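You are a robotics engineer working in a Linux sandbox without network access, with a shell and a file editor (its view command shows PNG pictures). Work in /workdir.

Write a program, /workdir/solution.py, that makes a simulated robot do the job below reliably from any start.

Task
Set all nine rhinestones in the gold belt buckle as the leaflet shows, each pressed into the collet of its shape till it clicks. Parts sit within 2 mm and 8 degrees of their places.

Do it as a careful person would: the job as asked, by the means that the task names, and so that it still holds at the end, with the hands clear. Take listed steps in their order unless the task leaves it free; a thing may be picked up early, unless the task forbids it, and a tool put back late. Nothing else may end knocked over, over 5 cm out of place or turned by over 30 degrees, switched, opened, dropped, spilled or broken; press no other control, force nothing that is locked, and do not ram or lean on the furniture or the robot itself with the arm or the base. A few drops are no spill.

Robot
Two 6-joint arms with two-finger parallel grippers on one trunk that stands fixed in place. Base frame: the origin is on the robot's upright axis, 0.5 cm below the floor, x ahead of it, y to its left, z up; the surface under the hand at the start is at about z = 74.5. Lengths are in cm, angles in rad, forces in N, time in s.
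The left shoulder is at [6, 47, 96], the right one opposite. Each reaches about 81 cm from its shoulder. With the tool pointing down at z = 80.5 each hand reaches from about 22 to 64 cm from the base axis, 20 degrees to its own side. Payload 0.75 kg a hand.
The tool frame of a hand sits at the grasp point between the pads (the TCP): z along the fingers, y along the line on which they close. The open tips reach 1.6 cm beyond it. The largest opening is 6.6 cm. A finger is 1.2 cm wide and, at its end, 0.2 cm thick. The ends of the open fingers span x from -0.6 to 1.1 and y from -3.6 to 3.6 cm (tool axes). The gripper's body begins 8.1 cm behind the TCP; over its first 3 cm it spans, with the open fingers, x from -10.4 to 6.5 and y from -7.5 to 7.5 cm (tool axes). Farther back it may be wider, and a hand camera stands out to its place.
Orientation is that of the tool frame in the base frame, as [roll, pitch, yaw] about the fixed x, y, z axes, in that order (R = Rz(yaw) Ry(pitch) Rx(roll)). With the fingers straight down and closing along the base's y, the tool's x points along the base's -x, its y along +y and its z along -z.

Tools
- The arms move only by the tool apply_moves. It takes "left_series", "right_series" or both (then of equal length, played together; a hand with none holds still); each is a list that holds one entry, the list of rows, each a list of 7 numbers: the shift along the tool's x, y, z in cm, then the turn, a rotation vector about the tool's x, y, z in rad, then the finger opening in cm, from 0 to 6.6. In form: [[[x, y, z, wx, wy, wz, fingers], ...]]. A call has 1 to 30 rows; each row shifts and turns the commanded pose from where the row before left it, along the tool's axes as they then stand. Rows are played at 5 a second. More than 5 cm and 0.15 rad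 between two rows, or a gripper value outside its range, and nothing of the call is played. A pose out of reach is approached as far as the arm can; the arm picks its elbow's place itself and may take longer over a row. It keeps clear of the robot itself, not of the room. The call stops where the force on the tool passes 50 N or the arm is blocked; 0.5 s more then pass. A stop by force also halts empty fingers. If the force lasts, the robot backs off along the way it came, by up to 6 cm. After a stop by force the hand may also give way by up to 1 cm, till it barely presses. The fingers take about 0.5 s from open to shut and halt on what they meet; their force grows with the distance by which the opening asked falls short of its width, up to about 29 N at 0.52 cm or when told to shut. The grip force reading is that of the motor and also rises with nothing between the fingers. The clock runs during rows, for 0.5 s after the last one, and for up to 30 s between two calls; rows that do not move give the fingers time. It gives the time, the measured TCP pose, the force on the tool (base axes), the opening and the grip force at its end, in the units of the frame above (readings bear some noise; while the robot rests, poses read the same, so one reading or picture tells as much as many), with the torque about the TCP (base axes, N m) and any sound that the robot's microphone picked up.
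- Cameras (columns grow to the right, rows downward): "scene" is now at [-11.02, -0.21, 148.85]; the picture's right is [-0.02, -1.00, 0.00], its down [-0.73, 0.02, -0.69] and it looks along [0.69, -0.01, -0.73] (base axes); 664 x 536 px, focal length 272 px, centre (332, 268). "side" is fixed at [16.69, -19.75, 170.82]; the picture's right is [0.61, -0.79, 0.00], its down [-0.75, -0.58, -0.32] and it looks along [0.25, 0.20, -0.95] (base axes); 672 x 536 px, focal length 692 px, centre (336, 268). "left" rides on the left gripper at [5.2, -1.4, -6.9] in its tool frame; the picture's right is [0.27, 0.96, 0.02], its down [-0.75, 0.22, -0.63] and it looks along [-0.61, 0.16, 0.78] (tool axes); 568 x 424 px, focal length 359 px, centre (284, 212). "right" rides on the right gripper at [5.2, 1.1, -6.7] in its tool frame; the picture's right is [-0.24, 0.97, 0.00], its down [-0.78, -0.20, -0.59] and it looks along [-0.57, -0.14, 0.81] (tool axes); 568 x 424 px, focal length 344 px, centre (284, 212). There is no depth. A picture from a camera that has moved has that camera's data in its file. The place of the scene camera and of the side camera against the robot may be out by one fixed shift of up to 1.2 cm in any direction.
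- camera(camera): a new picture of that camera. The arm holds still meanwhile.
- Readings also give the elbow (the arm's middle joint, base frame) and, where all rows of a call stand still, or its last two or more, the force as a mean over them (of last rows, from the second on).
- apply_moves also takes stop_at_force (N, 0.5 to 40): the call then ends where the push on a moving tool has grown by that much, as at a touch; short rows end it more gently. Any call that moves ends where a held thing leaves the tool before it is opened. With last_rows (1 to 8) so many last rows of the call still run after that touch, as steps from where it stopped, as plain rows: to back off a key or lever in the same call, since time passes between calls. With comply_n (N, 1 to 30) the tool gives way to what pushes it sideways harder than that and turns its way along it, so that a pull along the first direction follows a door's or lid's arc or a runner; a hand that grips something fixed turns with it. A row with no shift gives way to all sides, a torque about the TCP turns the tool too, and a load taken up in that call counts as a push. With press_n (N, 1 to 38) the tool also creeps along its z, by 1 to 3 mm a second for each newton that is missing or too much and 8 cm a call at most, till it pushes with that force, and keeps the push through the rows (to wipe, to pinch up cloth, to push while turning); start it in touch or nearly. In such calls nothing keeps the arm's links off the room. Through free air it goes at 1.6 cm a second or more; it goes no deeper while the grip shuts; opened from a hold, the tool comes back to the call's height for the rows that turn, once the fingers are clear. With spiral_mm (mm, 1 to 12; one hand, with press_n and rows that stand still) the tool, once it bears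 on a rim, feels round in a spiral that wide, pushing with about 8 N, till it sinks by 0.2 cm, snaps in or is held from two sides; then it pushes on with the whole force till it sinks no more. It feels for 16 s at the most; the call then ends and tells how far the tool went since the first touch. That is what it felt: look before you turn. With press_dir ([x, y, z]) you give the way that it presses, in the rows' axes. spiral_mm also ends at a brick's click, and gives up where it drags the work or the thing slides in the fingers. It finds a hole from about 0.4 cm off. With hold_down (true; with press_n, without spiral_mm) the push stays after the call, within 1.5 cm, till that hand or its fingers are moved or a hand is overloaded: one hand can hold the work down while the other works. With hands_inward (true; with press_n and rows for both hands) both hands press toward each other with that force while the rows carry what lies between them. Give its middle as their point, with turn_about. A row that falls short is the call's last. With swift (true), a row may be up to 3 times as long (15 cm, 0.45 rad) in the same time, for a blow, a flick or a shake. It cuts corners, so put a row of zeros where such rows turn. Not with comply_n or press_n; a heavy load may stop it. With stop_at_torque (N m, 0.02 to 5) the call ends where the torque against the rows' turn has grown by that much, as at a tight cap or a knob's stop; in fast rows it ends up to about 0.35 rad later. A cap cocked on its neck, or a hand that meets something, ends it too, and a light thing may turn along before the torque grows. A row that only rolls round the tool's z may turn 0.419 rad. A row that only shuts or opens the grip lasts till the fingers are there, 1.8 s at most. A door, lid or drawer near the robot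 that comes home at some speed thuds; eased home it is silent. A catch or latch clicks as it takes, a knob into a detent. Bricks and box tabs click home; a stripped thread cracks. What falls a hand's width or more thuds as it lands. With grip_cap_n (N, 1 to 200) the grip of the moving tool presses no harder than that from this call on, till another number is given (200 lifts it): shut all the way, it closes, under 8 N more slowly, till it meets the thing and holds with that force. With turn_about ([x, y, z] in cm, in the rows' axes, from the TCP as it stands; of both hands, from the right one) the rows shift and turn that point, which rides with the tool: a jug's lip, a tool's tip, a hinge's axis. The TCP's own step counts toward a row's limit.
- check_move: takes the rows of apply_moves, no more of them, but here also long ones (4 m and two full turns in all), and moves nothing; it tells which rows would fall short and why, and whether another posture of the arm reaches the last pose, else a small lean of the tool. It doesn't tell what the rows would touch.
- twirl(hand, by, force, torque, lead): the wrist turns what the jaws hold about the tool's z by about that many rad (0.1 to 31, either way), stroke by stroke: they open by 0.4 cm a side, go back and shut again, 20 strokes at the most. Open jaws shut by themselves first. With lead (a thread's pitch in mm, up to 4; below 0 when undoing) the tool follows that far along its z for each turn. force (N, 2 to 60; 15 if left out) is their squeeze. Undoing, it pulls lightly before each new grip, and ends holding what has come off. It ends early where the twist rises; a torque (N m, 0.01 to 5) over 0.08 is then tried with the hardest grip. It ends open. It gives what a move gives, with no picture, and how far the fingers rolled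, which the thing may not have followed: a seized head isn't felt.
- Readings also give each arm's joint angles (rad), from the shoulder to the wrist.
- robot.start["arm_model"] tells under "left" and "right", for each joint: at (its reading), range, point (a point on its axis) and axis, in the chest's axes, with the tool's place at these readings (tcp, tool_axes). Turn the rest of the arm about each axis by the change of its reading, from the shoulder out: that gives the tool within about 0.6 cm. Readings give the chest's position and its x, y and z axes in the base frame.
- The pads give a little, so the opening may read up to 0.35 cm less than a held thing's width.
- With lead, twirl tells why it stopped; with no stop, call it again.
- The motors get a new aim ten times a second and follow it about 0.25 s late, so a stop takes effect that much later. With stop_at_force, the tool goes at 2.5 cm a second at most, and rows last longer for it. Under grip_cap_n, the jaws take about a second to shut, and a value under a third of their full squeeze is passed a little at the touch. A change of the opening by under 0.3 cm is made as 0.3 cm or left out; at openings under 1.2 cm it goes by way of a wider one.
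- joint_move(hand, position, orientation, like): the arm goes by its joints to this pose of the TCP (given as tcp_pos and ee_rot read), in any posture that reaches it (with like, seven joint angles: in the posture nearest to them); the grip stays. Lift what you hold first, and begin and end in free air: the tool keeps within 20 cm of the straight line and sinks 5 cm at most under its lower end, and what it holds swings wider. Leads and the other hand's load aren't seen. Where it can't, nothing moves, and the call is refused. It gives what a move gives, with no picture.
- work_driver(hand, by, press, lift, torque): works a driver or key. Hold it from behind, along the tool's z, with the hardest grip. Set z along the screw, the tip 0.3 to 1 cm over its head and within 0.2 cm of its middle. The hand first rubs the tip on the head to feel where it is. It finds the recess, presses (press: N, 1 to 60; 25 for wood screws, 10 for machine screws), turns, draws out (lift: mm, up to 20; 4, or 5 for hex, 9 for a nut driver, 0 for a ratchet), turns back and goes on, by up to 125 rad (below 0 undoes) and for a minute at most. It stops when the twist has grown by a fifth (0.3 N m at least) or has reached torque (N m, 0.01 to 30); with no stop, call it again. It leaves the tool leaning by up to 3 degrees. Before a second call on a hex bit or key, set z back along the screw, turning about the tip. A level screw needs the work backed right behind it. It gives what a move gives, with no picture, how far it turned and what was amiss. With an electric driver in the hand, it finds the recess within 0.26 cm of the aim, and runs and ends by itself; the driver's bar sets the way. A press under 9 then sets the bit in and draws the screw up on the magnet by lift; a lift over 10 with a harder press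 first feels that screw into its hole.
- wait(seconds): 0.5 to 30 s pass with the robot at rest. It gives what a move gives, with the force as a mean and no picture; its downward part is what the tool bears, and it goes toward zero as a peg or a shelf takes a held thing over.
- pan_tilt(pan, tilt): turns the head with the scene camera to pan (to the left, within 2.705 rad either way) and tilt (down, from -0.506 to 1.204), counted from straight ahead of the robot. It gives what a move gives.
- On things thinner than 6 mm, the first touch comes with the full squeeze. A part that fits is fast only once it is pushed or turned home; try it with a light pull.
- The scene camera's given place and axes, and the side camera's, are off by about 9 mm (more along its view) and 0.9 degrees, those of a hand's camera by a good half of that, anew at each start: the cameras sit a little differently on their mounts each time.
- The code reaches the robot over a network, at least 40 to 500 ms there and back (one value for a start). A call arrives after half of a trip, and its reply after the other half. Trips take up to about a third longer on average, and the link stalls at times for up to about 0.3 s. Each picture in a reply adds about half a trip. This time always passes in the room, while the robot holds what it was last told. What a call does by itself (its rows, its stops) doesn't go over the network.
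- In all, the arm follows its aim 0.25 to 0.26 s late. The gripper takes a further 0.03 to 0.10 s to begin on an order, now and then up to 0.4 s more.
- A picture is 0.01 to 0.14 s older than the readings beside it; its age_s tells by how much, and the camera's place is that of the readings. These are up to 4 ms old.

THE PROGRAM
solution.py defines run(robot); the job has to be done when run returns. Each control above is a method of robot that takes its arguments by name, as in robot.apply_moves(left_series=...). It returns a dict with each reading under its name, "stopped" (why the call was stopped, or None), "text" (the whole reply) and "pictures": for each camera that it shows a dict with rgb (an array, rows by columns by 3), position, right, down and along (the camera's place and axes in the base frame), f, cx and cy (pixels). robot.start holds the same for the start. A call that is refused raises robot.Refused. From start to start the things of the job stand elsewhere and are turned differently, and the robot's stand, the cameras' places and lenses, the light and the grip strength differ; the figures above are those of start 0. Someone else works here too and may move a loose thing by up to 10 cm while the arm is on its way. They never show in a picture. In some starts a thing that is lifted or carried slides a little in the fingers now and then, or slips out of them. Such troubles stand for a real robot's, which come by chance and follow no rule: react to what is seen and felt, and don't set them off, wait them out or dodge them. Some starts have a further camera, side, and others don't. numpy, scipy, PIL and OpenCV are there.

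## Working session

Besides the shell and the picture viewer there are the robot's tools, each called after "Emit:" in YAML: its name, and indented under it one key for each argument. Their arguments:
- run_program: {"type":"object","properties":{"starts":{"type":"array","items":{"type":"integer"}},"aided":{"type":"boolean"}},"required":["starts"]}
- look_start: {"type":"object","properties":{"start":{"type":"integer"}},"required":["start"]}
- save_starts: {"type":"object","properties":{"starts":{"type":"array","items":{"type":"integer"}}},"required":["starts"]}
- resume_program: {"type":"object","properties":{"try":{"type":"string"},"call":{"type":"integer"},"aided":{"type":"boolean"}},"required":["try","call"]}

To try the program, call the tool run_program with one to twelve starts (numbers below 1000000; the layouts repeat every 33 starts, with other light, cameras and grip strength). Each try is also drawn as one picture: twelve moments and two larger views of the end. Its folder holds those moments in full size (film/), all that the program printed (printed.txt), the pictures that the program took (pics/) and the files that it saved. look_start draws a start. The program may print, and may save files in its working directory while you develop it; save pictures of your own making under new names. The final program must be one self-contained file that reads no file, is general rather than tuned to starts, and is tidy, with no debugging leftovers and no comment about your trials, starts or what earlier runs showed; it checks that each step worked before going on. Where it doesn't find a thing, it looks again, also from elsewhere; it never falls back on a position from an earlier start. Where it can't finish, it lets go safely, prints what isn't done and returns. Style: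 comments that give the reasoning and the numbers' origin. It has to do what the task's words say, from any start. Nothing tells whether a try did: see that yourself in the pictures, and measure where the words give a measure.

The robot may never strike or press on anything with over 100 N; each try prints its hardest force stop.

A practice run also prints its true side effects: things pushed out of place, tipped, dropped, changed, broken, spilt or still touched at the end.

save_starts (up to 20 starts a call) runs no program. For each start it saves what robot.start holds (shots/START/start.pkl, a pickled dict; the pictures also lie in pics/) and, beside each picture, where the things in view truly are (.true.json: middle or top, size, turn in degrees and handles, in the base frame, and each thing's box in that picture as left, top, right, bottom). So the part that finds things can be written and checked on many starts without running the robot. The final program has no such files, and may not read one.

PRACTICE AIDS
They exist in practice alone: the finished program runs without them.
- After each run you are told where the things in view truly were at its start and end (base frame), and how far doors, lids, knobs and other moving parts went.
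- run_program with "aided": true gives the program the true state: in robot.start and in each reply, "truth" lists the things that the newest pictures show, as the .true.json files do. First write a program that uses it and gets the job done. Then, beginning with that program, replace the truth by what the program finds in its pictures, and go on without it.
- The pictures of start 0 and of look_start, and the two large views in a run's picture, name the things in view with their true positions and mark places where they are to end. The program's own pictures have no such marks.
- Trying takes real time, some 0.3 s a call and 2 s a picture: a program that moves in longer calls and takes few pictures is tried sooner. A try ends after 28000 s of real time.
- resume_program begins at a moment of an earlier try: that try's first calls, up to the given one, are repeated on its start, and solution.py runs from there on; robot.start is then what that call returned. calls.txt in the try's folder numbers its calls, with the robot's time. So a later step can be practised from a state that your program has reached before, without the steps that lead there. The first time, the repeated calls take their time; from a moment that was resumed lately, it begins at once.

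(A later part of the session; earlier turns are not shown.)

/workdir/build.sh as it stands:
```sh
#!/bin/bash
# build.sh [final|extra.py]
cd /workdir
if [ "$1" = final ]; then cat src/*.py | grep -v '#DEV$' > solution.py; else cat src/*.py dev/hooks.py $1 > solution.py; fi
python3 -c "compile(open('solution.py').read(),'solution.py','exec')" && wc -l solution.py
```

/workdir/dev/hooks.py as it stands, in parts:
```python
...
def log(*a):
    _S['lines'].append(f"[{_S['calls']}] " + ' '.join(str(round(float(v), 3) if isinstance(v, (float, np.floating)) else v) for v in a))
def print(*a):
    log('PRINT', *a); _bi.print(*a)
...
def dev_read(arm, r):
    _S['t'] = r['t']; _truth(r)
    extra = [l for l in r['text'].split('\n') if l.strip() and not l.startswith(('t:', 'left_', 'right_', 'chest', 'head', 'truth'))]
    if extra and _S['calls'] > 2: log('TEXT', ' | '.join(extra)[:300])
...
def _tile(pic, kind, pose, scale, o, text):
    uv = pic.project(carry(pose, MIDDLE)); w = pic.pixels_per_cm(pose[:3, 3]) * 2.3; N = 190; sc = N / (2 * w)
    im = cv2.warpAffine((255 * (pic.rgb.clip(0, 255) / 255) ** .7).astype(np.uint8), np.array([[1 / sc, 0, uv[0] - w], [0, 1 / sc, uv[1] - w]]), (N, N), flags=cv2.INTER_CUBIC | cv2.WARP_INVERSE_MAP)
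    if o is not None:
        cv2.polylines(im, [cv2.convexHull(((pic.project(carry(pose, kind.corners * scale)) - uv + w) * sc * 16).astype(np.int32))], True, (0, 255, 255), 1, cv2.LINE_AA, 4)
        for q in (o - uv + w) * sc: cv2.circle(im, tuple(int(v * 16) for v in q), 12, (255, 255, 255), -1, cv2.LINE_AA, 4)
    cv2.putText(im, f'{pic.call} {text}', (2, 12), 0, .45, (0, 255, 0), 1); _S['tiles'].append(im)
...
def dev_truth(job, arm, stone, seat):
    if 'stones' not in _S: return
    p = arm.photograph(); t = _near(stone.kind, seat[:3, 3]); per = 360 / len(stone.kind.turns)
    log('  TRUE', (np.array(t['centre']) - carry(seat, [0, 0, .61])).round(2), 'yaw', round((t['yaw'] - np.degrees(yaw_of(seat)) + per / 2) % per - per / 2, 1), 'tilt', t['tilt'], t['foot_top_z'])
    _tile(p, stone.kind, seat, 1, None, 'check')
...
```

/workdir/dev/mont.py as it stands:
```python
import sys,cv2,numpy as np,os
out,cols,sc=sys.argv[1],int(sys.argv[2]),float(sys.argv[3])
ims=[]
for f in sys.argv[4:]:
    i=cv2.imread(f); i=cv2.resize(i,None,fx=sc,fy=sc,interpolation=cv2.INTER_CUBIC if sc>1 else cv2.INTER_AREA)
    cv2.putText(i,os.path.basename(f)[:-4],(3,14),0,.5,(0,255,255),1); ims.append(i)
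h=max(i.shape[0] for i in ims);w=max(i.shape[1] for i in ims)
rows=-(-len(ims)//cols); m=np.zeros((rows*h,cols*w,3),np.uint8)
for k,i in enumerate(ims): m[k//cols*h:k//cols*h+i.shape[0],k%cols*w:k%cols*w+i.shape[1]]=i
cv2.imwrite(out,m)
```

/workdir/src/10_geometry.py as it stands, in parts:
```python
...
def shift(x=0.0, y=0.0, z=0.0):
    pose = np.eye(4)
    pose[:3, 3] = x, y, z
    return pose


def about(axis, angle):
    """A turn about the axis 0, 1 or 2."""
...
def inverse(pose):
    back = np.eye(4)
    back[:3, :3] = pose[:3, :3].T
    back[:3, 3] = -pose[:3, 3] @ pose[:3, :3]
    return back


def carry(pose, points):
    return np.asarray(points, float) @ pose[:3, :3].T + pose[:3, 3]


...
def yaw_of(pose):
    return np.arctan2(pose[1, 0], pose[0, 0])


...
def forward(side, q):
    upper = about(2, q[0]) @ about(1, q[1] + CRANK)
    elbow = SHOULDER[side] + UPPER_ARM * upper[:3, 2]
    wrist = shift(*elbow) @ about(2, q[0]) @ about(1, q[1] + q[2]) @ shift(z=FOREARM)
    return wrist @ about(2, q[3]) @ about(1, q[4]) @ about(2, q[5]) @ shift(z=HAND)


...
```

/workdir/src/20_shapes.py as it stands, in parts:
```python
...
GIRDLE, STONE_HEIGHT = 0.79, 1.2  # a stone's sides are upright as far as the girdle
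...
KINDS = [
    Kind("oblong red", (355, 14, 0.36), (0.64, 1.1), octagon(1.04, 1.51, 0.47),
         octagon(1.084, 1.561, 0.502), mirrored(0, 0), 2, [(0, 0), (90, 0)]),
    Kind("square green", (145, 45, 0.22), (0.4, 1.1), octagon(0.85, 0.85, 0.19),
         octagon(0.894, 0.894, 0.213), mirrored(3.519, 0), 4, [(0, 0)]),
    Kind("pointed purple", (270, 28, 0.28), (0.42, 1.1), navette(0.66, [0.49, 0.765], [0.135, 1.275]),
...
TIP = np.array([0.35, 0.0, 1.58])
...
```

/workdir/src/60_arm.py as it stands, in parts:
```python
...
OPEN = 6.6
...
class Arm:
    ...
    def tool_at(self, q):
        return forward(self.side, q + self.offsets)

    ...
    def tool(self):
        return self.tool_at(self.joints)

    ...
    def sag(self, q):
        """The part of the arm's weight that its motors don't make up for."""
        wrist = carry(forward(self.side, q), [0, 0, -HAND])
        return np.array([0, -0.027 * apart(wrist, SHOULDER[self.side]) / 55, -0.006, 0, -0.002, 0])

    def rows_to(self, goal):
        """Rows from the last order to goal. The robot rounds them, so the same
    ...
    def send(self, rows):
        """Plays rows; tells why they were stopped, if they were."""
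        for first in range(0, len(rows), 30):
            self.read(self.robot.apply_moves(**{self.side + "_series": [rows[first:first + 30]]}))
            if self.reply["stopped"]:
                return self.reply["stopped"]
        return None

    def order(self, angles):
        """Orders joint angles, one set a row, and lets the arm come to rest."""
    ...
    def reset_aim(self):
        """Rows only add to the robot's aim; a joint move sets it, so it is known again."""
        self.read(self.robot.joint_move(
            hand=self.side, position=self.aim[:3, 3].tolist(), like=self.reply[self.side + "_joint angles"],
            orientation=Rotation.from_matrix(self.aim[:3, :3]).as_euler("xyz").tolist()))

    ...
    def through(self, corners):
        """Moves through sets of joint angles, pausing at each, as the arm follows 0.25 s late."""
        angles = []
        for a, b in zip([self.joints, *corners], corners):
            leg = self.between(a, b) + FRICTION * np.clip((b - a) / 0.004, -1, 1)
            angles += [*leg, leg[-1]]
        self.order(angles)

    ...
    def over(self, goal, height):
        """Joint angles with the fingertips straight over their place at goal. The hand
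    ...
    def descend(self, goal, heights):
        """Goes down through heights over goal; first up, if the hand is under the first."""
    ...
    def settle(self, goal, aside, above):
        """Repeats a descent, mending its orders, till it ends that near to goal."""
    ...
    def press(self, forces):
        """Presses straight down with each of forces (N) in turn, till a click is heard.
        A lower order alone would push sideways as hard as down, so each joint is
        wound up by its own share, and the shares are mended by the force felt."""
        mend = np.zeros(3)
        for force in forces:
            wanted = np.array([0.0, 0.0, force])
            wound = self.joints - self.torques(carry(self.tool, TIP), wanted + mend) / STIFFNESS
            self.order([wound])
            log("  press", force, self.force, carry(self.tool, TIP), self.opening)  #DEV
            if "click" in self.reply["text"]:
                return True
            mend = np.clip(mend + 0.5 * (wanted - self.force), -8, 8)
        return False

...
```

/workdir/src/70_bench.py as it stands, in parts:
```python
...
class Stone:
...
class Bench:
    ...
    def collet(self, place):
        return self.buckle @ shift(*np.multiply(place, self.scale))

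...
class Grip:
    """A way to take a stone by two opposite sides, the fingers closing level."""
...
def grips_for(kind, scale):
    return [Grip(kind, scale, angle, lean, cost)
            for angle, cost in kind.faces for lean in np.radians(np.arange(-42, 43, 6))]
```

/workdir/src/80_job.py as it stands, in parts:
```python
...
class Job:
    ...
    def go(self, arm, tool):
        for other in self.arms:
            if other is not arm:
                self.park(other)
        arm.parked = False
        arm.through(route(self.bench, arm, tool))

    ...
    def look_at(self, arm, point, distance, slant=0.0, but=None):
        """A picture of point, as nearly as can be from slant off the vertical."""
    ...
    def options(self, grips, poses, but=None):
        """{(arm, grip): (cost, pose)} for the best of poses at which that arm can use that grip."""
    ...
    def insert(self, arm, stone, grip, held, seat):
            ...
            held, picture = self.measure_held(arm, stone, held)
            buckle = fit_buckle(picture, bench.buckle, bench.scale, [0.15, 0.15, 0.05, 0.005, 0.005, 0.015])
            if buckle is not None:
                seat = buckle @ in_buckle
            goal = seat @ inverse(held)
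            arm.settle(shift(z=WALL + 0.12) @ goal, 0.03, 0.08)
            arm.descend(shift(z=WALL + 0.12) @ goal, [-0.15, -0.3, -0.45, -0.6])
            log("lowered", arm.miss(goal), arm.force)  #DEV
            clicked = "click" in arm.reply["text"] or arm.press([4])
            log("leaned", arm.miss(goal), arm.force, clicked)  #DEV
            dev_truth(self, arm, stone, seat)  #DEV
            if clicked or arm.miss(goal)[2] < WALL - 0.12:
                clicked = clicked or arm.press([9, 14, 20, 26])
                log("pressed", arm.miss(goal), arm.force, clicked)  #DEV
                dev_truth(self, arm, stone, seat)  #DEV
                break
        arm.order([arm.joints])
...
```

```bash
cd /workdir && ls runs/010_start6; grep -v 'settle\|fit_buckle\|calibrated' runs/010_start6/log.txt | cut -c1-170 | head -150
```

```text
calls.txt
film
film.png
log.pkl
log.txt
pics
printed.txt
solution.py
tiles0.png
tiles1.png
tiles2.png
[3] TEXT left joints allow a turn about the tool's z of: [3.142, -2.793]
[5] TEXT right joints allow a turn about the tool's z of: [2.793, -3.142]
[8] bench [48.141 -0.885 76.7  ] [13.397  4.165 -2.7  ] -77.653
[9] TEXT left joints allow a turn about the tool's z of: [2.967, -2.967]
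[11] TEXT left joints allow a turn about the tool's z of: [2.094, -3.84]
[12] TEXT left joints allow a turn about the tool's z of: [1.92, -4.014]
[14] TEXT left joints allow a turn about the tool's z of: [0.175, -5.76]
[16] TEXT left joints allow a turn about the tool's z of: [3.491, -2.443]
[17] TEXT left joints allow a turn about the tool's z of: [5.061, -0.873]
[19] TEXT left joints allow a turn about the tool's z of: [4.712, -1.396]
[21] TEXT left joints allow a turn about the tool's z of: [2.967, -3.142]
[22] TEXT left joints allow a turn about the tool's z of: [2.443, -3.491]
[24] TEXT left joints allow a turn about the tool's z of: [3.491, -2.443]
[26] TEXT left joints allow a turn about the tool's z of: [3.491, -2.618]
[28] TEXT left joints allow a turn about the tool's z of: [1.745, -4.363]
[30] TEXT left joints allow a turn about the tool's z of: [1.571, -4.538]
[31] arm left [-0.    -0.133  0.202 -1.736 -1.289  1.054] [ 5.023 -1.548 -6.078]
[32] TEXT left joints allow a turn about the tool's z of: [3.142, -2.793]
[34] TEXT right joints allow a turn about the tool's z of: [2.967, -2.967]
[36] TEXT right joints allow a turn about the tool's z of: [1.745, -4.189]
[37] TEXT right joints allow a turn about the tool's z of: [1.571, -4.538]
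[39] TEXT right joints allow a turn about the tool's z of: [0.698, -5.236]
[41] TEXT right joints allow a turn about the tool's z of: [3.84, -2.094]
[42] TEXT right joints allow a turn about the tool's z of: [4.363, -1.745]
[44] TEXT right joints allow a turn about the tool's z of: [5.411, -0.524]
[46] TEXT right joints allow a turn about the tool's z of: [3.491, -2.443]
[48] TEXT right joints allow a turn about the tool's z of: [1.396, -4.538]
[49] TEXT right joints allow a turn about the tool's z of: [1.396, -4.538]
[51] TEXT right joints allow a turn about the tool's z of: [1.396, -4.538]
[53] TEXT right joints allow a turn about the tool's z of: [2.269, -3.84]
[55] TEXT right joints allow a turn about the tool's z of: [2.618, -3.491]
[56] arm right [-1.279  0.011  0.127  1.498  2.228 -3.752] [ 4.983  1.22  -7.073]
[57] TEXT right joints allow a turn about the tool's z of: [2.618, -3.316]
[58] noted oblong red [ 46.217 -37.5    74.252] 0.52
[58] noted round pink [ 50.329 -16.891  74.252] 1.254
[59] TEXT right joints allow a turn about the tool's z of: [2.269, -3.665]
[61] TEXT right joints allow a turn about the tool's z of: [1.222, -4.712]
[63] TEXT right joints allow a turn about the tool's z of: [0.873, -5.236]
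[64] noted square green [40.023 -1.966 74.252] 0.886
[64] noted round pink [58.554 -9.63  74.252] 1.099
[65] TEXT right joints allow a turn about the tool's z of: [1.222, -4.712]
[66] noted oblong red [ 38.682 -12.201  74.252] 1.004
[66] noted pointed purple [35.51  -6.683 74.252] 1.378
[67] TEXT right joints allow a turn about the tool's z of: [1.571, -4.363]
[69] TEXT right joints allow a turn about the tool's z of: [2.793, -3.316]
[71] TEXT left joints allow a turn about the tool's z of: [4.363, -1.571]
[72] noted square green [45.966 24.201 74.252] 1.138
[72] noted pointed purple [33.816  3.378 74.252] 1.082
[72] noted round pink [37.463  6.545 74.252] 1.07
[73] TEXT left joints allow a turn about the tool's z of: [4.712, -1.222]
[75] TEXT left joints allow a turn about the tool's z of: [2.094, -3.84]
[76] TEXT left joints allow a turn about the tool's z of: [1.396, -4.538]
[77] noted pointed purple [ 72.415 -20.899  74.252] 0.784
[77] noted round pink [ 75.923 -19.205  74.252] 1.12
[77] noted round pink [56.898  5.613 74.252] 1.091
[77] PRINT Left out a view: there is no view of the place
[78] TEXT left joints allow a turn about the tool's z of: [1.92, -4.014]
[80] TEXT left joints allow a turn about the tool's z of: [2.269, -3.665]
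[82] TEXT left joints allow a turn about the tool's z of: [3.142, -2.793]
[84] TEXT right joints allow a turn about the tool's z of: [1.92, -4.014]
[86] TEXT right joints allow a turn about the tool's z of: [1.047, -5.061]
[87] lying oblong red 0.398 0.288 4.802
[87] measure oblong red [ 38.58 -12.22  73.99] tilt 0.0 misfit 0.398 | err [-0.32 -0.42 -0.11] -0.3 true tilt 0
[87] options 48 66 34
[87] direct right [ 0. 18.] 0.279
[88] TEXT right joints allow a turn about the tool's z of: [2.793, -3.142]
[89] TEXT right joints allow a turn about the tool's z of: [2.618, -3.316]
[90] TEXT right joints allow a turn about the tool's z of: [2.618, -3.316]
[91] before oblong red [ 38.51 -12.12  74.  ] tilt 0.0 misfit 0.11 | err [-0.39 -0.32 -0.1 ] -0.2 true tilt 0
[92] TEXT right joints allow a turn about the tool's z of: [2.618, -3.316]
[93] TEXT right joints allow a turn about the tool's z of: [2.618, -3.316]
[94] TEXT right joints allow a turn about the tool's z of: [2.618, -3.316]
[95] TEXT right joints allow a turn about the tool's z of: [2.618, -3.316]
[96] TEXT right joints allow a turn about the tool's z of: [2.618, -3.316]
[96] gripped 1.99 2.078 [0.054 0.023 0.013]
[97] gripped oblong red [ 38.54 -12.12  73.99] tilt 0.1 misfit 0.101 | err [-0.36 -0.32 -0.11] -1.2 true tilt 0
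[98] TEXT right joints allow a turn about the tool's z of: [2.793, -3.142]
[99] TEXT right joints allow a turn about the tool's z of: [5.236, -0.873]
[100] TEXT right joints allow a turn about the tool's z of: [5.236, -0.873]
[101] TEXT right joints allow a turn about the tool's z of: [5.236, -0.873]
[102] held oblong red [48.58 -1.82 77.82] tilt 0.8 misfit 0.076 | err [-0.32 -0.52 -0.08] -1.2 true tilt 1
[102]   moved in hand [ 0.002 -0.005 -0.008  0.006 -0.008 -0.002]
[103] TEXT right joints allow a turn about the tool's z of: [5.236, -0.873]
[104] TEXT right joints allow a turn about the tool's z of: [5.236, -0.873]
[104] lowered [0.023 0.036 0.158] [-4.14 -5.83  2.13]
[105] TEXT right joints allow a turn about the tool's z of: [5.236, -0.873]
[105]   press 4 [3.51 3.66 4.94] [48.831 -1.769 76.587] 1.99
[105] leaned [0.025 0.072 0.137] [3.51 3.66 4.94] False
[106]   TRUE [0.3  0.56 0.27] yaw 1.5 tilt 1 [76.2, 77.5]
[107] TEXT right joints allow a turn about the tool's z of: [5.236, -0.873]
[107]   press 9 [3.6  3.94 8.97] [48.815 -1.749 76.575] 1.99
[108] TEXT right joints allow a turn about the tool's z of: [5.236, -0.873]
[108]   press 14 [ 2.    2.1  13.34] [48.81  -1.785 76.576] 1.99
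[109] TEXT right joints allow a turn about the tool's z of: [5.236, -0.873]
[109]   press 20 [ 0.27  0.5  19.83] [48.809 -1.757 76.545] 1.99
[110] TEXT right joints allow a turn about the tool's z of: [5.236, -0.873]
[110]   press 26 [ 1.95  2.47 26.79] [48.825 -1.735 76.525] 1.99
[110] pressed [0.018 0.107 0.075] [ 1.95  2.47 26.79] False
[111]   TRUE [0.2  0.56 0.17] yaw 1.5 tilt 1 [76.2, 77.5]
[112] TEXT right joints allow a turn about the tool's z of: [5.236, -0.873]
[113] TEXT right joints allow a turn about the tool's z of: [5.236, -0.873]
[114] TEXT right joints allow a turn about the tool's z of: [5.236, -0.873]
[115]   TRUE [0.3  0.56 0.27] yaw 1.5 tilt 0 [76.2, 77.5]
[116] TEXT right joints allow a turn about the tool's z of: [5.236, -0.873]
[117] TEXT right joints allow a turn about the tool's z of: [5.236, -0.873]
[118] TEXT right joints allow a turn about the tool's z of: [5.236, -0.873]
[119] TEXT right joints allow a turn about the tool's z of: [5.236, -0.873]
[120] TEXT right joints allow a turn about the tool's z of: [5.236, -0.873]
[121] TEXT right joints allow a turn about the tool's z of: [5.236, -0.873]
[122] TEXT right joints allow a turn about the tool's z of: [5.236, -0.873]
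[123] TEXT right joints allow a turn about the tool's z of: [5.236, -0.873]
[123]   press 5 [4.6 6.1 5.8] [49.004 -1.787 77.506] 0.0
[124] TEXT right joints allow a turn about the tool's z of: [5.236, -0.873]
[124]   press 10 [1.97 2.15 9.49] [49.028 -1.756 77.485] 0.0
[125] TEXT right joints allow a turn about the tool's z of: [5.236, -0.873]
[125]   press 15 [-1.78 -3.51 13.34] [49.008 -1.755 77.485] 0.0
[126] TEXT right joints allow a turn about the tool's z of: [5.236, -0.873]
[126]   press 20 [ 1.38  2.22 21.03] [48.978 -1.703 77.415] 0.0
[127] TEXT right joints allow a turn about the tool's z of: [5.236, -0.873] | heard: snap
[127]   press 26 [-1.6  -2.42 24.69] [48.968 -1.744 77.325] 0.0
[128] TEXT right joints allow a turn about the tool's z of: [5.236, -0.873]
[128]   press 32 [ 0.1  -0.13 34.81] [48.928 -1.771 77.305] 0.0
[129] TEXT right joints allow a turn about the tool's z of: [5.236, -0.873]
[129]   press 38 [ 2.26  3.57 43.1 ] [48.961 -1.738 77.285] 0.0
[130] TEXT right joints allow a turn about the tool's z of: [5.236, -0.873]
[131] TEXT right joints allow a turn about the tool's z of: [5.236, -0.873]
[132]   TRUE [0.3  0.56 0.07] yaw 0.5 tilt 0 [76.1, 77.3]
[132] RESULT oblong red (0, 0) False
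[133] TEXT right joints allow a turn about the tool's z of: [4.887, -1.047]
[135] TEXT right joints allow a turn about the tool's z of: [2.094, -4.014]
[136] TEXT right joints allow a turn about the tool's z of: [2.094, -4.014]
[137] lying square green 0.468 0.439 6.202
[137] measure square green [39.43 -1.53 74.  ] tilt 0.0 misfit 0.468 | err [-0.17 -0.43 -0.1 ] -0.9 true tilt 0
[137] options 28 80 11
[137] direct left [180.  18.] 0.37
[138] TEXT right joints allow a turn about the tool's z of: [2.793, -3.316]
[140] TEXT left joints allow a turn about the tool's z of: [4.538, -1.396]
[142] TEXT left joints allow a turn about the tool's z of: [4.189, -1.745]
[143] lying square green 0.297 0.264 177.786
[143] measure square green [39.42 -1.53 73.98] tilt 0.0 misfit 0.297 | err [-0.18 -0.43 -0.12] -0.8 true tilt 0
[144] TEXT left joints allow a turn about the tool's z of: [1.047, -5.061]
[145] TEXT left joints allow a turn about the tool's z of: [0.349, -5.76]
[146] TEXT left joints allow a turn about the tool's z of: [0.175, -5.934]
[147] TEXT left joints allow a turn about the tool's z of: [0.175, -5.934]
[148] before square green [39.41 -1.54 73.97] tilt 0.0 misfit 0.351 | err [-0.19 -0.44 -0.13] -0.3 true tilt 0
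[149] TEXT left joints allow a turn about the tool's z of: [0.175, -5.76]
[150] TEXT left joints allow a turn about the tool's z of: [0.175, -5.76]
[150] gripped 1.62 1.698 [-0.034  0.022 -0.022]
[151] gripped square green [39.41 -1.53 73.96] tilt 0.3 misfit 0.743 | err [-0.19 -0.43 -0.14] -0.9 true tilt 0
[152] TEXT left joints allow a turn about the tool's z of: [0.349, -5.76]
```

View /workdir/runs/010_start6/tiles0.png

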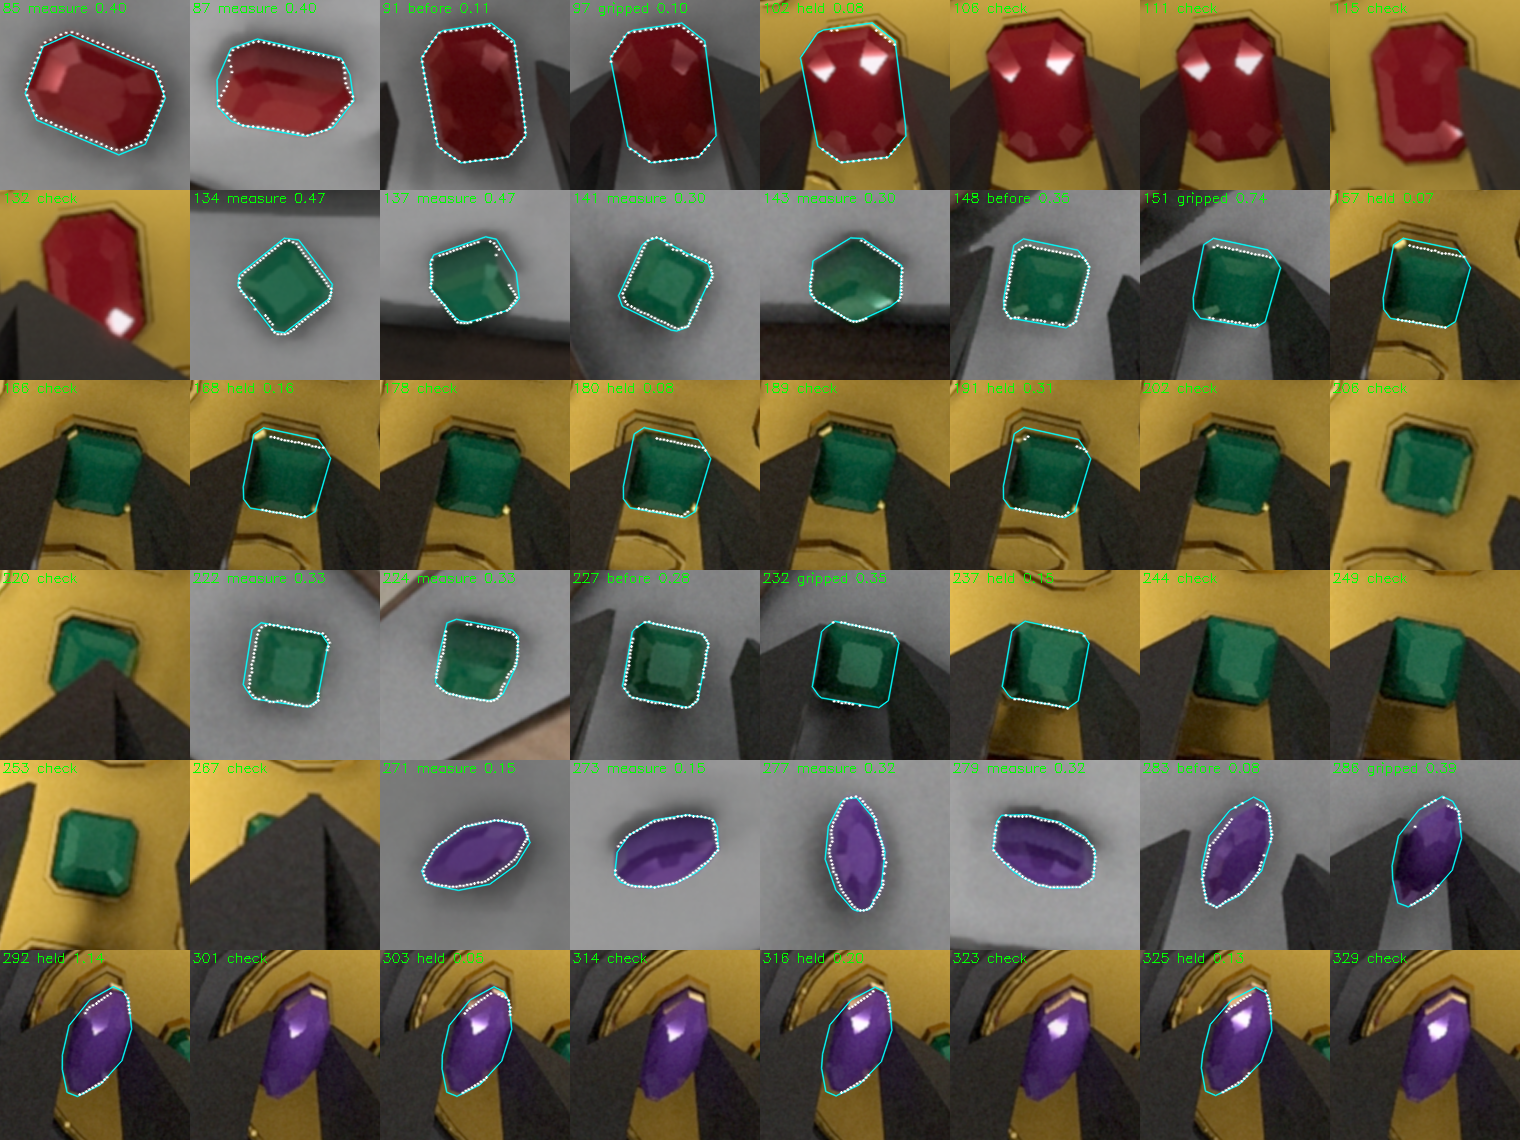

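```bash
cd /workdir && sed -i "s/'chest', 'head', 'truth'/'chest', 'head', 'truth', 'left joints', 'right joints'/" dev/hooks.py; sed -E 's/(left|right) joints allow[^]]*\]//' runs/010_start6/log.txt | grep -v 'TEXT $' > /tmp/l.txt; awk -F'[][]' '$2>150' /tmp/l.txt | grep -v 'settle\|calibrated\|lying\|options\|noted\|before\|lowered\|moved in\|gripped [a-z]\|held \|measure\|fit_buckle' | awk '/snap/{s=1} /  press /{if(!s)next; s=0} {print}' | cut -c1-110 | head -120; grep calibrated /tmp/l.txt | tail -1
```

```text
[165] leaned [ 0.016 -0.083  0.276] [-0.49  0.59  6.1 ] False
[166]   TRUE [0.19 0.5  0.15] yaw 1.0 tilt 2 [76.2, 77.5]
[177] leaned [ 0.009 -0.047  0.32 ] [ 2.12 -2.75  5.25] False
[178]   TRUE [0.16 0.52 0.22] yaw 0.3 tilt 2 [76.2, 77.5]
[188] leaned [ 0.206 -0.153  0.312] [ 2.57 -2.82  2.68] False
[189]   TRUE [0.35 0.39 0.24] yaw 1.2 tilt 2 [76.2, 77.5]
[201] leaned [ 0.1   -0.147  0.27 ] [ 2.11 -1.58  6.01] False
[202]   TRUE [0.15 0.4  0.22] yaw 0.6 tilt 3 [76.2, 77.5]
[206]   TRUE [0.25 0.4  0.22] yaw 1.6 tilt 0 [76.2, 77.5]
[220]   TRUE [0.25 0.5  0.22] yaw -1.4 tilt 0 [76.2, 77.5]
[220] RESULT square green (-3.519, 0) False
[224] direct left [ 0. 36.] 1.738
[231] gripped 1.6 1.698 [0.07  0.021 0.017]
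[243] leaned [ 0.036 -0.091  0.143] [ 1.15 -1.49  2.41] False
[244]   TRUE [0.34 0.45 0.24] yaw 0.3 tilt 1 [76.3, 77.5]
[248] pressed [ 0.092 -0.039  0.13 ] [ 3.21 -3.65 26.68] False
[249]   TRUE [0.34 0.45 0.24] yaw 0.3 tilt 1 [76.2, 77.5]
[253]   TRUE [0.34 0.45 0.24] yaw 1.3 tilt 0 [76.2, 77.5]
[261] TEXT  | heard: snap
[261]   press 20 [ 2.41 -3.42 17.82] [48.809 -5.8   77.574] 0.0
[267]   TRUE [0.34 0.55 0.04] yaw 1.3 tilt 0 [76.1, 77.3]
[267] RESULT square green (3.519, 0) False
[273] direct left [12.3 12. ] 1.451
[285] gripped 1.2 1.288 [-0.054  0.021 -0.004]
[300] leaned [ 0.115 -0.131  0.388] [ 1.08 -1.19  4.49] False
[301]   TRUE [0.33 0.4  0.22] yaw 3.8 tilt 1 [76.3, 77.6]
[313] leaned [ 0.055 -0.107  0.352] [ 4.52 -4.84  4.69] False
[314]   TRUE [0.17 0.4  0.21] yaw 4.7 tilt 1 [76.3, 77.6]
[322] leaned [ 0.072 -0.124  0.391] [ 4.98 -5.51  5.38] False
[323]   TRUE [0.31 0.37 0.34] yaw 5.3 tilt 2 [76.3, 77.6]
[328] leaned [ 0.056 -0.142  0.419] [ 0.36 -0.47  2.8 ] False
[329]   TRUE [0.2  0.4  0.33] yaw 5.2 tilt 3 [76.3, 77.6]
[333]   TRUE [0.2  0.4  0.23] yaw 1.2 tilt 0 [76.2, 77.5]
[344] TEXT  | heard: snap
[346]   TRUE [0.3  0.4  0.03] yaw 1.2 tilt 0 [76.1, 77.3]
[346] RESULT pointed purple (-6.5625, 0) False
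[350] direct right [12.3  6. ] 0.013
[365] gripped 1.2 1.288 [0.128 0.116 0.009]
[380]   press 4 [0.98 1.42 2.17] [49.131 -8.332 76.592] 1.18
[380] leaned [-0.024  0.047  0.17 ] [0.98 1.42 2.17] False
[381]   TRUE [0.3  0.56 0.22] yaw 0.1 tilt 8 [76.2, 77.6]
[385] pressed [-0.002  0.033  0.097] [ 1.22  1.31 28.7 ] False
[386]   TRUE [0.3  0.56 0.22] yaw 0.1 tilt 9 [76.2, 77.6]
[390]   TRUE [0.3  0.56 0.22] yaw 1.1 tilt 0 [76.2, 77.5]
[399] TEXT  | heard: snap
[399]   press 32 [ 2.58  2.63 34.77] [49.252 -8.401 77.218] 0.0
[403]   TRUE [0.3  0.56 0.02] yaw 1.1 tilt 0 [76.1, 77.3]
[403] RESULT pointed purple (6.5625, 0) False
[419] direct right [90. 24.] 0.874
[428] gripped 1.29 1.364 [ 0.002 -0.016  0.061]
[439] leaned [0.044 0.089 0.124] [0.69 2.59 5.5 ] False
[440]   TRUE [0.3  0.58 0.14] yaw -1.7 tilt 1 [76.2, 77.5]
[443] TEXT  | heard: snap
[443]   press 20 [ 3.17  3.85 16.63] [45.462 -0.173 76.581] 1.29
[444] pressed [-0.094 -0.023 -0.037] [ 3.52  3.87 27.18] False
[445]   TRUE [0.1  0.38 0.04] yaw -1.7 tilt 0 [76.1, 77.3]
[449]   TRUE [0.2  0.38 0.04] yaw -1.7 tilt 0 [76.1, 77.3]
[463]   TRUE [0.2  0.58 0.04] yaw -1.7 tilt 0 [76.1, 77.3]
[463] RESULT round pink (-1.997, -3.233) False
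[470] direct right [270.  24.] 0.567
[486] gripped 1.29 1.364 [-0.03   0.041 -0.014]
[502] leaned [0.092 0.092 0.269] [3.3  4.18 5.25] False
[503]   TRUE [0.27 0.64 0.14] yaw -1.7 tilt 1 [76.2, 77.5]
[513] direct right [ 0. 24.] 0.825
[522] gripped 1.29 1.364 [ 0.094 -0.017 -0.016]
[540] TEXT  | heard: snap
[546]   press 4 [1.48 1.7  6.26] [52.078  1.009 77.647] 1.29
[546] leaned [0.214 0.305 1.035] [1.48 1.7  6.26] False
[547]   TRUE [0.27 0.64 0.04] yaw -1.7 tilt 1 [76.1, 77.3]
[552] PRINT the round pink stone isn't where it was
[557] direct left [270.  24.] 0.55
[575] gripped 1.29 1.364 [-0.005 -0.034 -0.004]
[587] leaned [-0.018 -0.027  0.116] [-1.32  2.23  3.72] False
[588]   TRUE [0.3  0.45 0.24] yaw -10.7 tilt 2 [76.2, 77.5]
[592] pressed [-0.04   0.063  0.115] [ 2.37 -2.74 26.67] False
[593]   TRUE [0.2  0.55 0.14] yaw -10.7 tilt 2 [76.2, 77.5]
[597]   TRUE [0.2  0.45 0.24] yaw -11.7 tilt 0 [76.2, 77.5]
[606] TEXT  | heard: snap
[606]   press 32 [ 0.98 -0.82 34.32] [45.86  -4.261 77.428] 0.0
[610]   TRUE [0.2  0.55 0.04] yaw -10.7 tilt 0 [76.1, 77.3]
[610] RESULT round pink (1.997, -3.233) False
[616] PRINT the round pink stone isn't where it was
[636] PRINT Left out a view: there is no view of the place
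[640] END t 1564.7 cpu 44.832
[56] calibrated 20 [48.515 -1.849 76.049] 0.999 [0.05 0.05 0.05 0.05 0.08 0.03 0.05 0.05 0.05 0.04 0.04 0.05 0.08 0.05 0.04 0.06 0.03 0.03 0.03 0.03]
```

```bash
cd /workdir && awk -F'[][]' '$2>150 && $2<182' /tmp/l.txt | cut -c1-130; grep fit_buckle /tmp/l.txt | awk '{printf "%s:%s ", $3,$4}'
```

```text
[151] gripped square green [39.41 -1.53 73.96] tilt 0.3 misfit 0.743 | err [-0.19 -0.43 -0.14] -0.9 true tilt 0
[155]   settle 0 [-0.229 -0.014  0.041] [0. 0. 0. 0. 0. 0.]
[156]   settle 1 [0.032 0.117 0.   ] [ 1.  5. -8.  5. -0. -4.]
[157] held square green [48.2   1.7  77.61] tilt 0.4 misfit 0.071 | err [-0.2  -0.5  -0.09] -1.0 true tilt 1
[157]   moved in hand [-0.    -0.068 -0.029 -0.006 -0.002  0.004]
[157] fit_buckle 52 0.199 [-0.05   0.066 -0.012  0.001  0.001  0.005]
[158]   settle 0 [-0.007  0.066  0.011] [ 1.  5. -8.  5. -0. -4.]
[159]   settle 1 [-0.071  0.001 -0.025] [  0.   8. -14.   6.   3.  -4.]
[160]   settle 2 [ 0.126 -0.078  0.066] [  2.   8. -15.   3.   3.  -4.]
[161]   settle 3 [ 0.031 -0.004  0.   ] [  1.   7. -11.   3.   3.  -2.]
[162]   settle 4 [-0.07   0.009 -0.052] [  1.   6. -10.   3.   2.  -1.]
[163]   settle 5 [-0.022 -0.017 -0.076] [  2.   7. -12.   2.   4.  -1.]
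[164] lowered [ 0.07  -0.115  0.289] [-5.63  5.05  3.91]
[165]   press 4 [-0.49  0.59  6.1 ] [48.233  1.38  76.737] 1.62
[165] leaned [ 0.016 -0.083  0.276] [-0.49  0.59  6.1 ] False
[166]   TRUE [0.19 0.5  0.15] yaw 1.0 tilt 2 [76.2, 77.5]
[167]   settle 0 [-0.014 -0.011 -0.073] [  2.   7. -12.   2.   4.  -1.]
[168] held square green [48.2   1.67 77.52] tilt 1.7 misfit 0.164 | err [-0.2  -0.53  0.02] -1.0 true tilt 1
[168]   moved in hand [ 0.    -0.041 -0.037 -0.028 -0.    -0.003]
[168] fit_buckle 58 0.136 [-0.036 -0.02   0.012  0.     0.003  0.   ]
[169]   settle 0 [-0.015  0.052 -0.079] [  2.   7. -12.   2.   4.  -1.]
[170]   settle 1 [ 0.083 -0.217  0.335] [ 1.  3. -6.  4. -4. -1.]
[171]   settle 2 [ 0.008  0.083 -0.059] [ 2.  7. -8.  5.  2. -3.]
[172]   settle 3 [ 0.035  0.052 -0.085] [ 1.  5. -5.  6. -2. -2.]
[173]   settle 4 [0.017 0.03  0.036] [ -0.   6. -10.   7.   3.  -7.]
[174]   settle 5 [0.039 0.035 0.012] [ -1.   8. -14.   8.   6.  -6.]
[175]   settle 6 [ 0.009  0.02  -0.016] [ -1.  10. -17.   6.   9.  -2.]
[176] lowered [ 0.003 -0.054  0.335] [-5.52  5.42  3.54]
[177]   press 4 [ 2.12 -2.75  5.25] [48.156  1.424 76.84 ] 1.62
[177] leaned [ 0.009 -0.047  0.32 ] [ 2.12 -2.75  5.25] False
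[178]   TRUE [0.16 0.52 0.22] yaw 0.3 tilt 2 [76.2, 77.5]
[179]   settle 0 [-0.14   0.016 -0.114] [ -1.  10. -17.   6.   9.  -2.]
[180] held square green [48.04  1.68 77.52] tilt 0.4 misfit 0.082 | err [-0.16 -0.52  0.12] -0.8 true tilt 2
[180]   moved in hand [ 0.028 -0.027 -0.029 -0.01   0.004 -0.005]
[180] fit_buckle 54 0.132 [-0.059 -0.005 -0.006  0.001  0.002  0.002]
[181]   settle 0 [-0.143 -0.068  0.078] [ -1.  10. -17.   6.   9.  -2.]
207:0.141 124:0.136 120:0.186 175:0.147 118:0.21 211:0.15 212:0.119 180:0.144 113:0.148 177:0.19 211:0.176 193:0.109 255:0.193 152:0.175 180:0.254 168:0.209 173:0.16 227:0.169 196:0.174 166:0.191 78:0.148 52:0.199 58:0.136 54:0.132 58:0.217 58:0.188 60:0.176 58:0.187 52:0.251 70:0.168 
```

```bash
cd /workdir && awk -F'[][]' '($2>206 && $2<221)||($2>256&&$2<266)||($2>336&&$2<346)||($2>392&&$2<402)||($2>599&&$2<609)' /tmp/l.txt | grep -v settle | cut -c1-130; rm -f dev/m.png; python3 dev/mont.py dev/m.png 3 0.9 runs/010_start6/pics/{157,206,220,253,346,610}_*.png
```

```text
[211]   press 5 [ 2.89 -2.1   6.16] [48.228  1.299 77.539] 0.0
[212]   press 10 [ 2.14 -1.57  9.81] [48.222  1.317 77.523] 0.0
[213]   press 15 [-0.18  0.22 14.07] [48.205  1.449 77.493] 0.0
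[214]   press 20 [-0.29 -0.05 18.4 ] [48.218  1.458 77.485] 0.0
[215]   press 26 [ 3.96 -4.13 28.66] [48.238  1.446 77.471] 0.0
[216]   press 32 [ 1.24 -1.51 35.22] [48.242  1.443 77.477] 0.0
[217]   press 38 [ 2.53 -2.69 38.44] [48.255  1.441 77.481] 0.0
[220]   TRUE [0.25 0.5  0.22] yaw -1.4 tilt 0 [76.2, 77.5]
[220] RESULT square green (-3.519, 0) False
[258]   press 5 [ 2.8  -2.38  6.28] [48.817 -5.847 77.698] 0.0
[259]   press 10 [ 3.62 -3.82  9.48] [48.818 -5.855 77.693] 0.0
[260]   press 15 [ 0.67 -0.92 12.56] [48.798 -5.814 77.651] 0.0
[261] TEXT  | heard: snap
[261]   press 20 [ 2.41 -3.42 17.82] [48.809 -5.8   77.574] 0.0
[262]   press 26 [-0.48  0.06 26.78] [48.831 -5.801 77.566] 0.0
[263]   press 32 [ 1.01 -1.36 31.71] [48.833 -5.8   77.566] 0.0
[264]   press 38 [ 2.29 -1.19 41.94] [48.87  -5.819 77.56 ] 0.0
[337]   press 5 [ 2.49 -3.51  6.8 ] [48.235  4.635 77.486] 0.0
[338]   press 10 [-0.18  0.11  8.64] [48.237  4.633 77.478] 0.0
[339]   press 15 [ 2.12 -1.67 15.42] [48.167  4.59  77.409] 0.0
[340]   press 20 [ 0.68 -0.41 19.6 ] [48.18   4.584 77.412] 0.0
[341]   press 26 [ 1.16 -0.99 28.95] [48.196  4.589 77.406] 0.0
[342]   press 32 [-0.26  0.4  30.33] [48.196  4.589 77.416] 0.0
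[343]   press 38 [-0.1   0.68 41.63] [48.231  4.616 77.389] 0.0
[344] TEXT  | heard: snap
[394]   press 5 [1.   0.93 1.81] [49.198 -8.401 77.403] 0.0
[395]   press 10 [ 3.51  2.23 10.45] [49.182 -8.453 77.312] 0.0
[396]   press 15 [ 3.1   2.68 14.87] [49.196 -8.471 77.291] 0.0
[397]   press 20 [-1.33 -1.79 19.46] [49.204 -8.469 77.279] 0.0
[398]   press 26 [ 0.35  0.86 28.56] [49.227 -8.456 77.239] 0.0
[399] TEXT  | heard: snap
[399]   press 32 [ 2.58  2.63 34.77] [49.252 -8.401 77.218] 0.0
[400]   press 38 [ 2.37  2.18 41.14] [49.278 -8.368 77.207] 0.0
[601]   press 5 [-1.32  1.53  2.89] [45.771 -4.274 77.615] 0.0
[602]   press 10 [ 3.61 -4.53  8.4 ] [45.709 -4.188 77.52 ] 0.0
[603]   press 15 [ 3.74 -5.22 12.52] [45.719 -4.189 77.511] 0.0
[604]   press 20 [ 3.92 -4.98 20.18] [45.731 -4.181 77.505] 0.0
[605]   press 26 [ 2.01 -1.88 24.37] [45.754 -4.226 77.49 ] 0.0
[606] TEXT  | heard: snap
[606]   press 32 [ 0.98 -0.82 34.32] [45.86  -4.261 77.428] 0.0
[607]   press 38 [-0.12 -0.55 41.96] [45.893 -4.295 77.423] 0.0[ WARN:0@0.037] global loadsave.cpp:275 findDecoder imread_('runs/010_start6/pics/157_*.png'): can't open/read file: check file path/integrity
Traceback (most recent call last):
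  File "/workdir/dev/mont.py", line 5, in <module>
    i=cv2.imread(f); i=cv2.resize(i,None,fx=sc,fy=sc,interpolation=cv2.INTER_CUBIC if sc>1 else cv2.INTER_AREA)
                       ~~~~~~~~~~^^^^^^^^^^^^^^^^^^^^^^^^^^^^^^^^^^^^^^^^^^^^^^^^^^^^^^^^^^^^^^^^^^^^^^^^^^^^^^
cv2.error: OpenCV(4.12.0) /io/opencv/modules/imgproc/src/resize.cpp:4208: error: (-215:Assertion failed) !ssize.empty() in function 'resize'
```

View /workdir/dev/m.png

```text
The path /workdir/dev/m.png does not exist. Please provide a valid path.
```

```bash
cd /workdir && ls runs/010_start6/pics/*.png | wc -l; ls runs/010_start6/pics/ | grep png | tr '\n' ' ' | cut -c1-900; echo; ls runs/010_start6/pics/ | grep png | tail -5 | tr '\n' ' '; sed -n '215,221p' runs/010_start6/calls.txt | cut -c1-150; du -sh runs/010_start6
```

```text
149
000_left.png 000_right.png 000_scene.png 000_side.png 001_left.png 002_right.png 010_scene.png 013_left.png 017_left.png 020_left.png 024_left.png 027_left.png 031_left.png 034_left.png 036_left.png 039_left.png 041_left.png 048_right.png 052_right.png 055_right.png 059_right.png 062_right.png 064_right.png 069_right.png 072_right.png 074_right.png 077_right.png 079_right.png 082_right.png 084_right.png 086_right.png 089_right.png 091_right.png 096_left.png 098_left.png 102_left.png 104_left.png 106_left.png 111_right.png 113_right.png 118_right.png 125_right.png 131_right.png 135_right.png 141_right.png 145_right.png 164_right.png 166_right.png 169_right.png 174_left.png 176_left.png 182_left.png 185_left.png 192_left.png 202_left.png 204_left.png 215_left.png 217_left.png 227_left.png 229_left.png 241_left.png 246_left.png 260_left.png 262_left.png 265_left.png 268_left.png 273_left.pn

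691_left.png 693_left.png 695_left.png 697_left.png 699_left.png 215 555.9 s apply_moves
216 557.3 s apply_moves
217 558.6 s apply_moves
218 560.2 s apply_moves
219 562.0 s apply_moves
220 562.2 s camera
221 566.9 s apply_moves
55M	runs/010_start6
```

View /workdir/runs/010_start6/film.png

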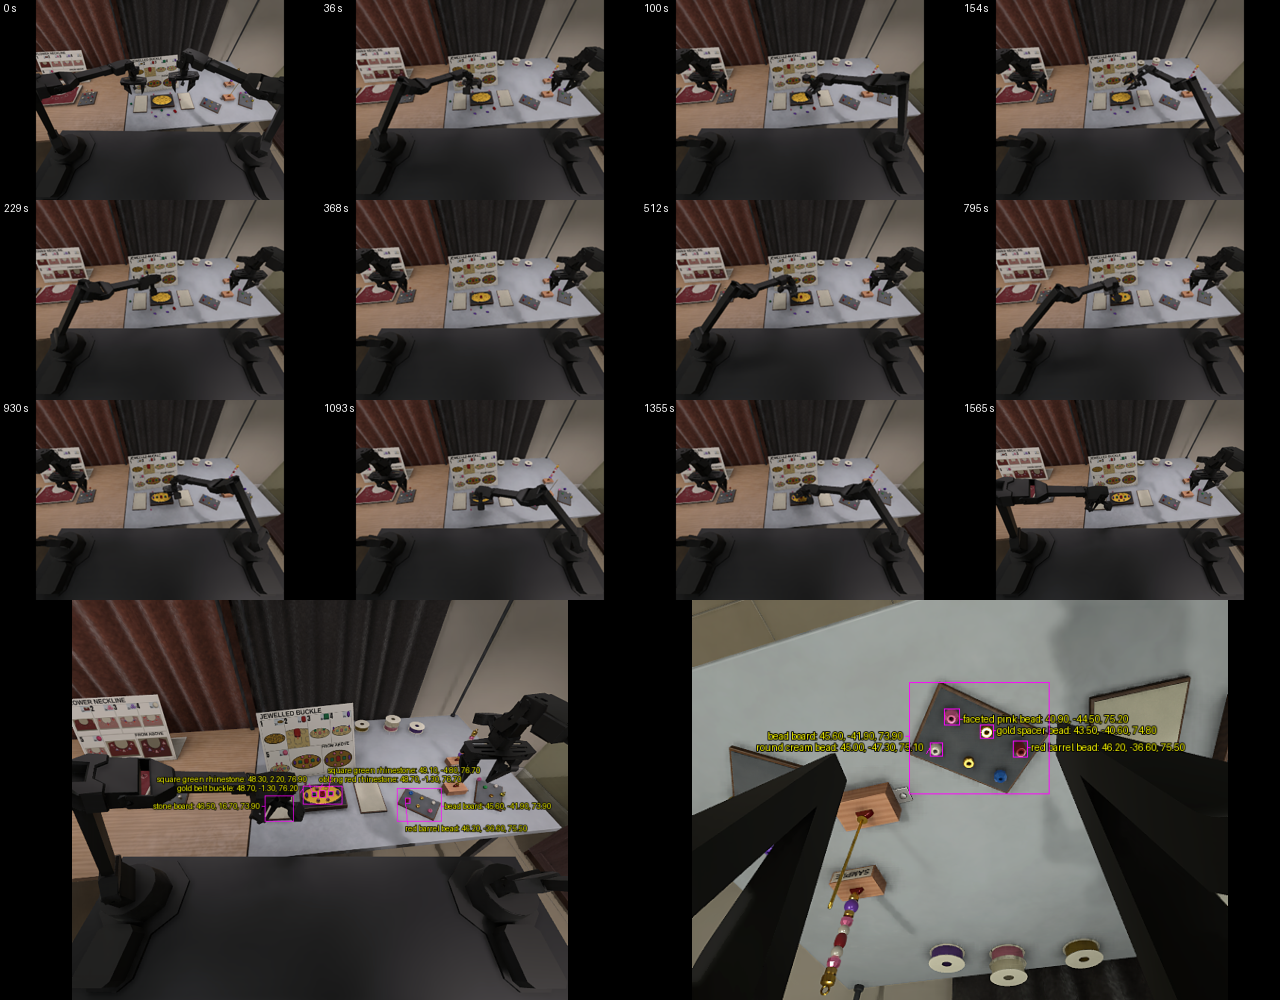

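```bash
cd /workdir && sed -i 's/"click" in self.reply\["text"\]/"snap" in self.reply["text"]/; s/"click" in arm.reply\["text"\]/"snap" in arm.reply["text"]/' src/60_arm.py src/80_job.py && cat > dev/state.py <<'EOF'
import sys,pickle,numpy as np
L=pickle.load(open(f'/workdir/runs/{sys.argv[1]}/log.pkl','rb'))
print('def restore(job):')
for i,s in enumerate(('left','right')):
    o,m,g=L['arms'][s]; print(f'    a=job.arms[{i}]; a.offsets=np.array({o.tolist()}); a.mount=np.array({m.tolist()}); a.grip=a.opening; a.parked=a.tool[2,3]>100; a.aim=forward(a.side,a.joints+a.sag(a.joints)); a.send(a.rows_to(shift(z=4)@a.aim)); a.reset_aim()')
b,s,l=L['bench']; print(f'    job.bench=Bench(np.array({b.tolist()}),np.eye(4)); job.bench.scale={s}; job.bench.leaflet=np.array({l.tolist()})')
EOF
python3 dev/state.py 010_start6 > /tmp/x.py; cat >> /tmp/x.py <<'EOF'
def work(job):
    restore(job); bench=job.bench; arm=job.arms[0]; kind=KINDS[1]; place=(-3.519,0)
    c=bench.collet(place); st=Stone(kind,c); arm.grip=OPEN
    for sl in (0.0,1.1):
        p=job.look_at(arm,st.middle,11,sl); _tile(p,kind,c,1,None,'')
    sets=job.options(grips_for(kind,bench.scale),[c@about(2,t) for t in kind.turns])
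    (a,grip),(cost,seat)=min([kv for kv in sets.items() if kv[0][0] is arm and abs(kv[0][1].lean-np.radians(18))<.01],key=lambda kv:kv[1][0])
    arm.grip=0.0
    for off in (0,.15,.3,-.15,(0,.2),(0,-.2)):
        top=shift(z=STONE_HEIGHT-Grip.RAISED+0.4)@grip.tool(seat); h=about(2,yaw_of(top))
        top=shift(*carry(h,[off,0,0] if np.isscalar(off) else [*off,0]))@top
        job.go(arm,arm.tool_at(arm.over(top,3.0)))
        arm.settle(top,.08,.15); arm.descend(top,[-.2,-.4])
        log('OFF',off,'heading',np.degrees(yaw_of(top)),'corner',carry(inverse(h),carry(arm.tool,TIP-[.5,0,0])-seat[:3,3]))
        done=arm.press([5,10,15,20,25,30,35,40])
        log('corner',carry(inverse(h),carry(arm.tool,TIP-[.5,0,0])-seat[:3,3]),[k for k in arm.reply if not k.startswith(('left','right'))],arm.reply.get('heard')); dev_truth(job,arm,st,seat)
        arm.order([arm.joints]); arm.through([arm.over(arm.tool,3.5)])
        if done: break
    arm.grip=OPEN
    for sl in (0.0,1.1):
        p=job.look_at(arm,st.middle,11,sl); _tile(p,kind,c,1,None,'')
Job.work=work
EOF
./build.sh /tmp/x.py
```

```text
1281 solution.py
```

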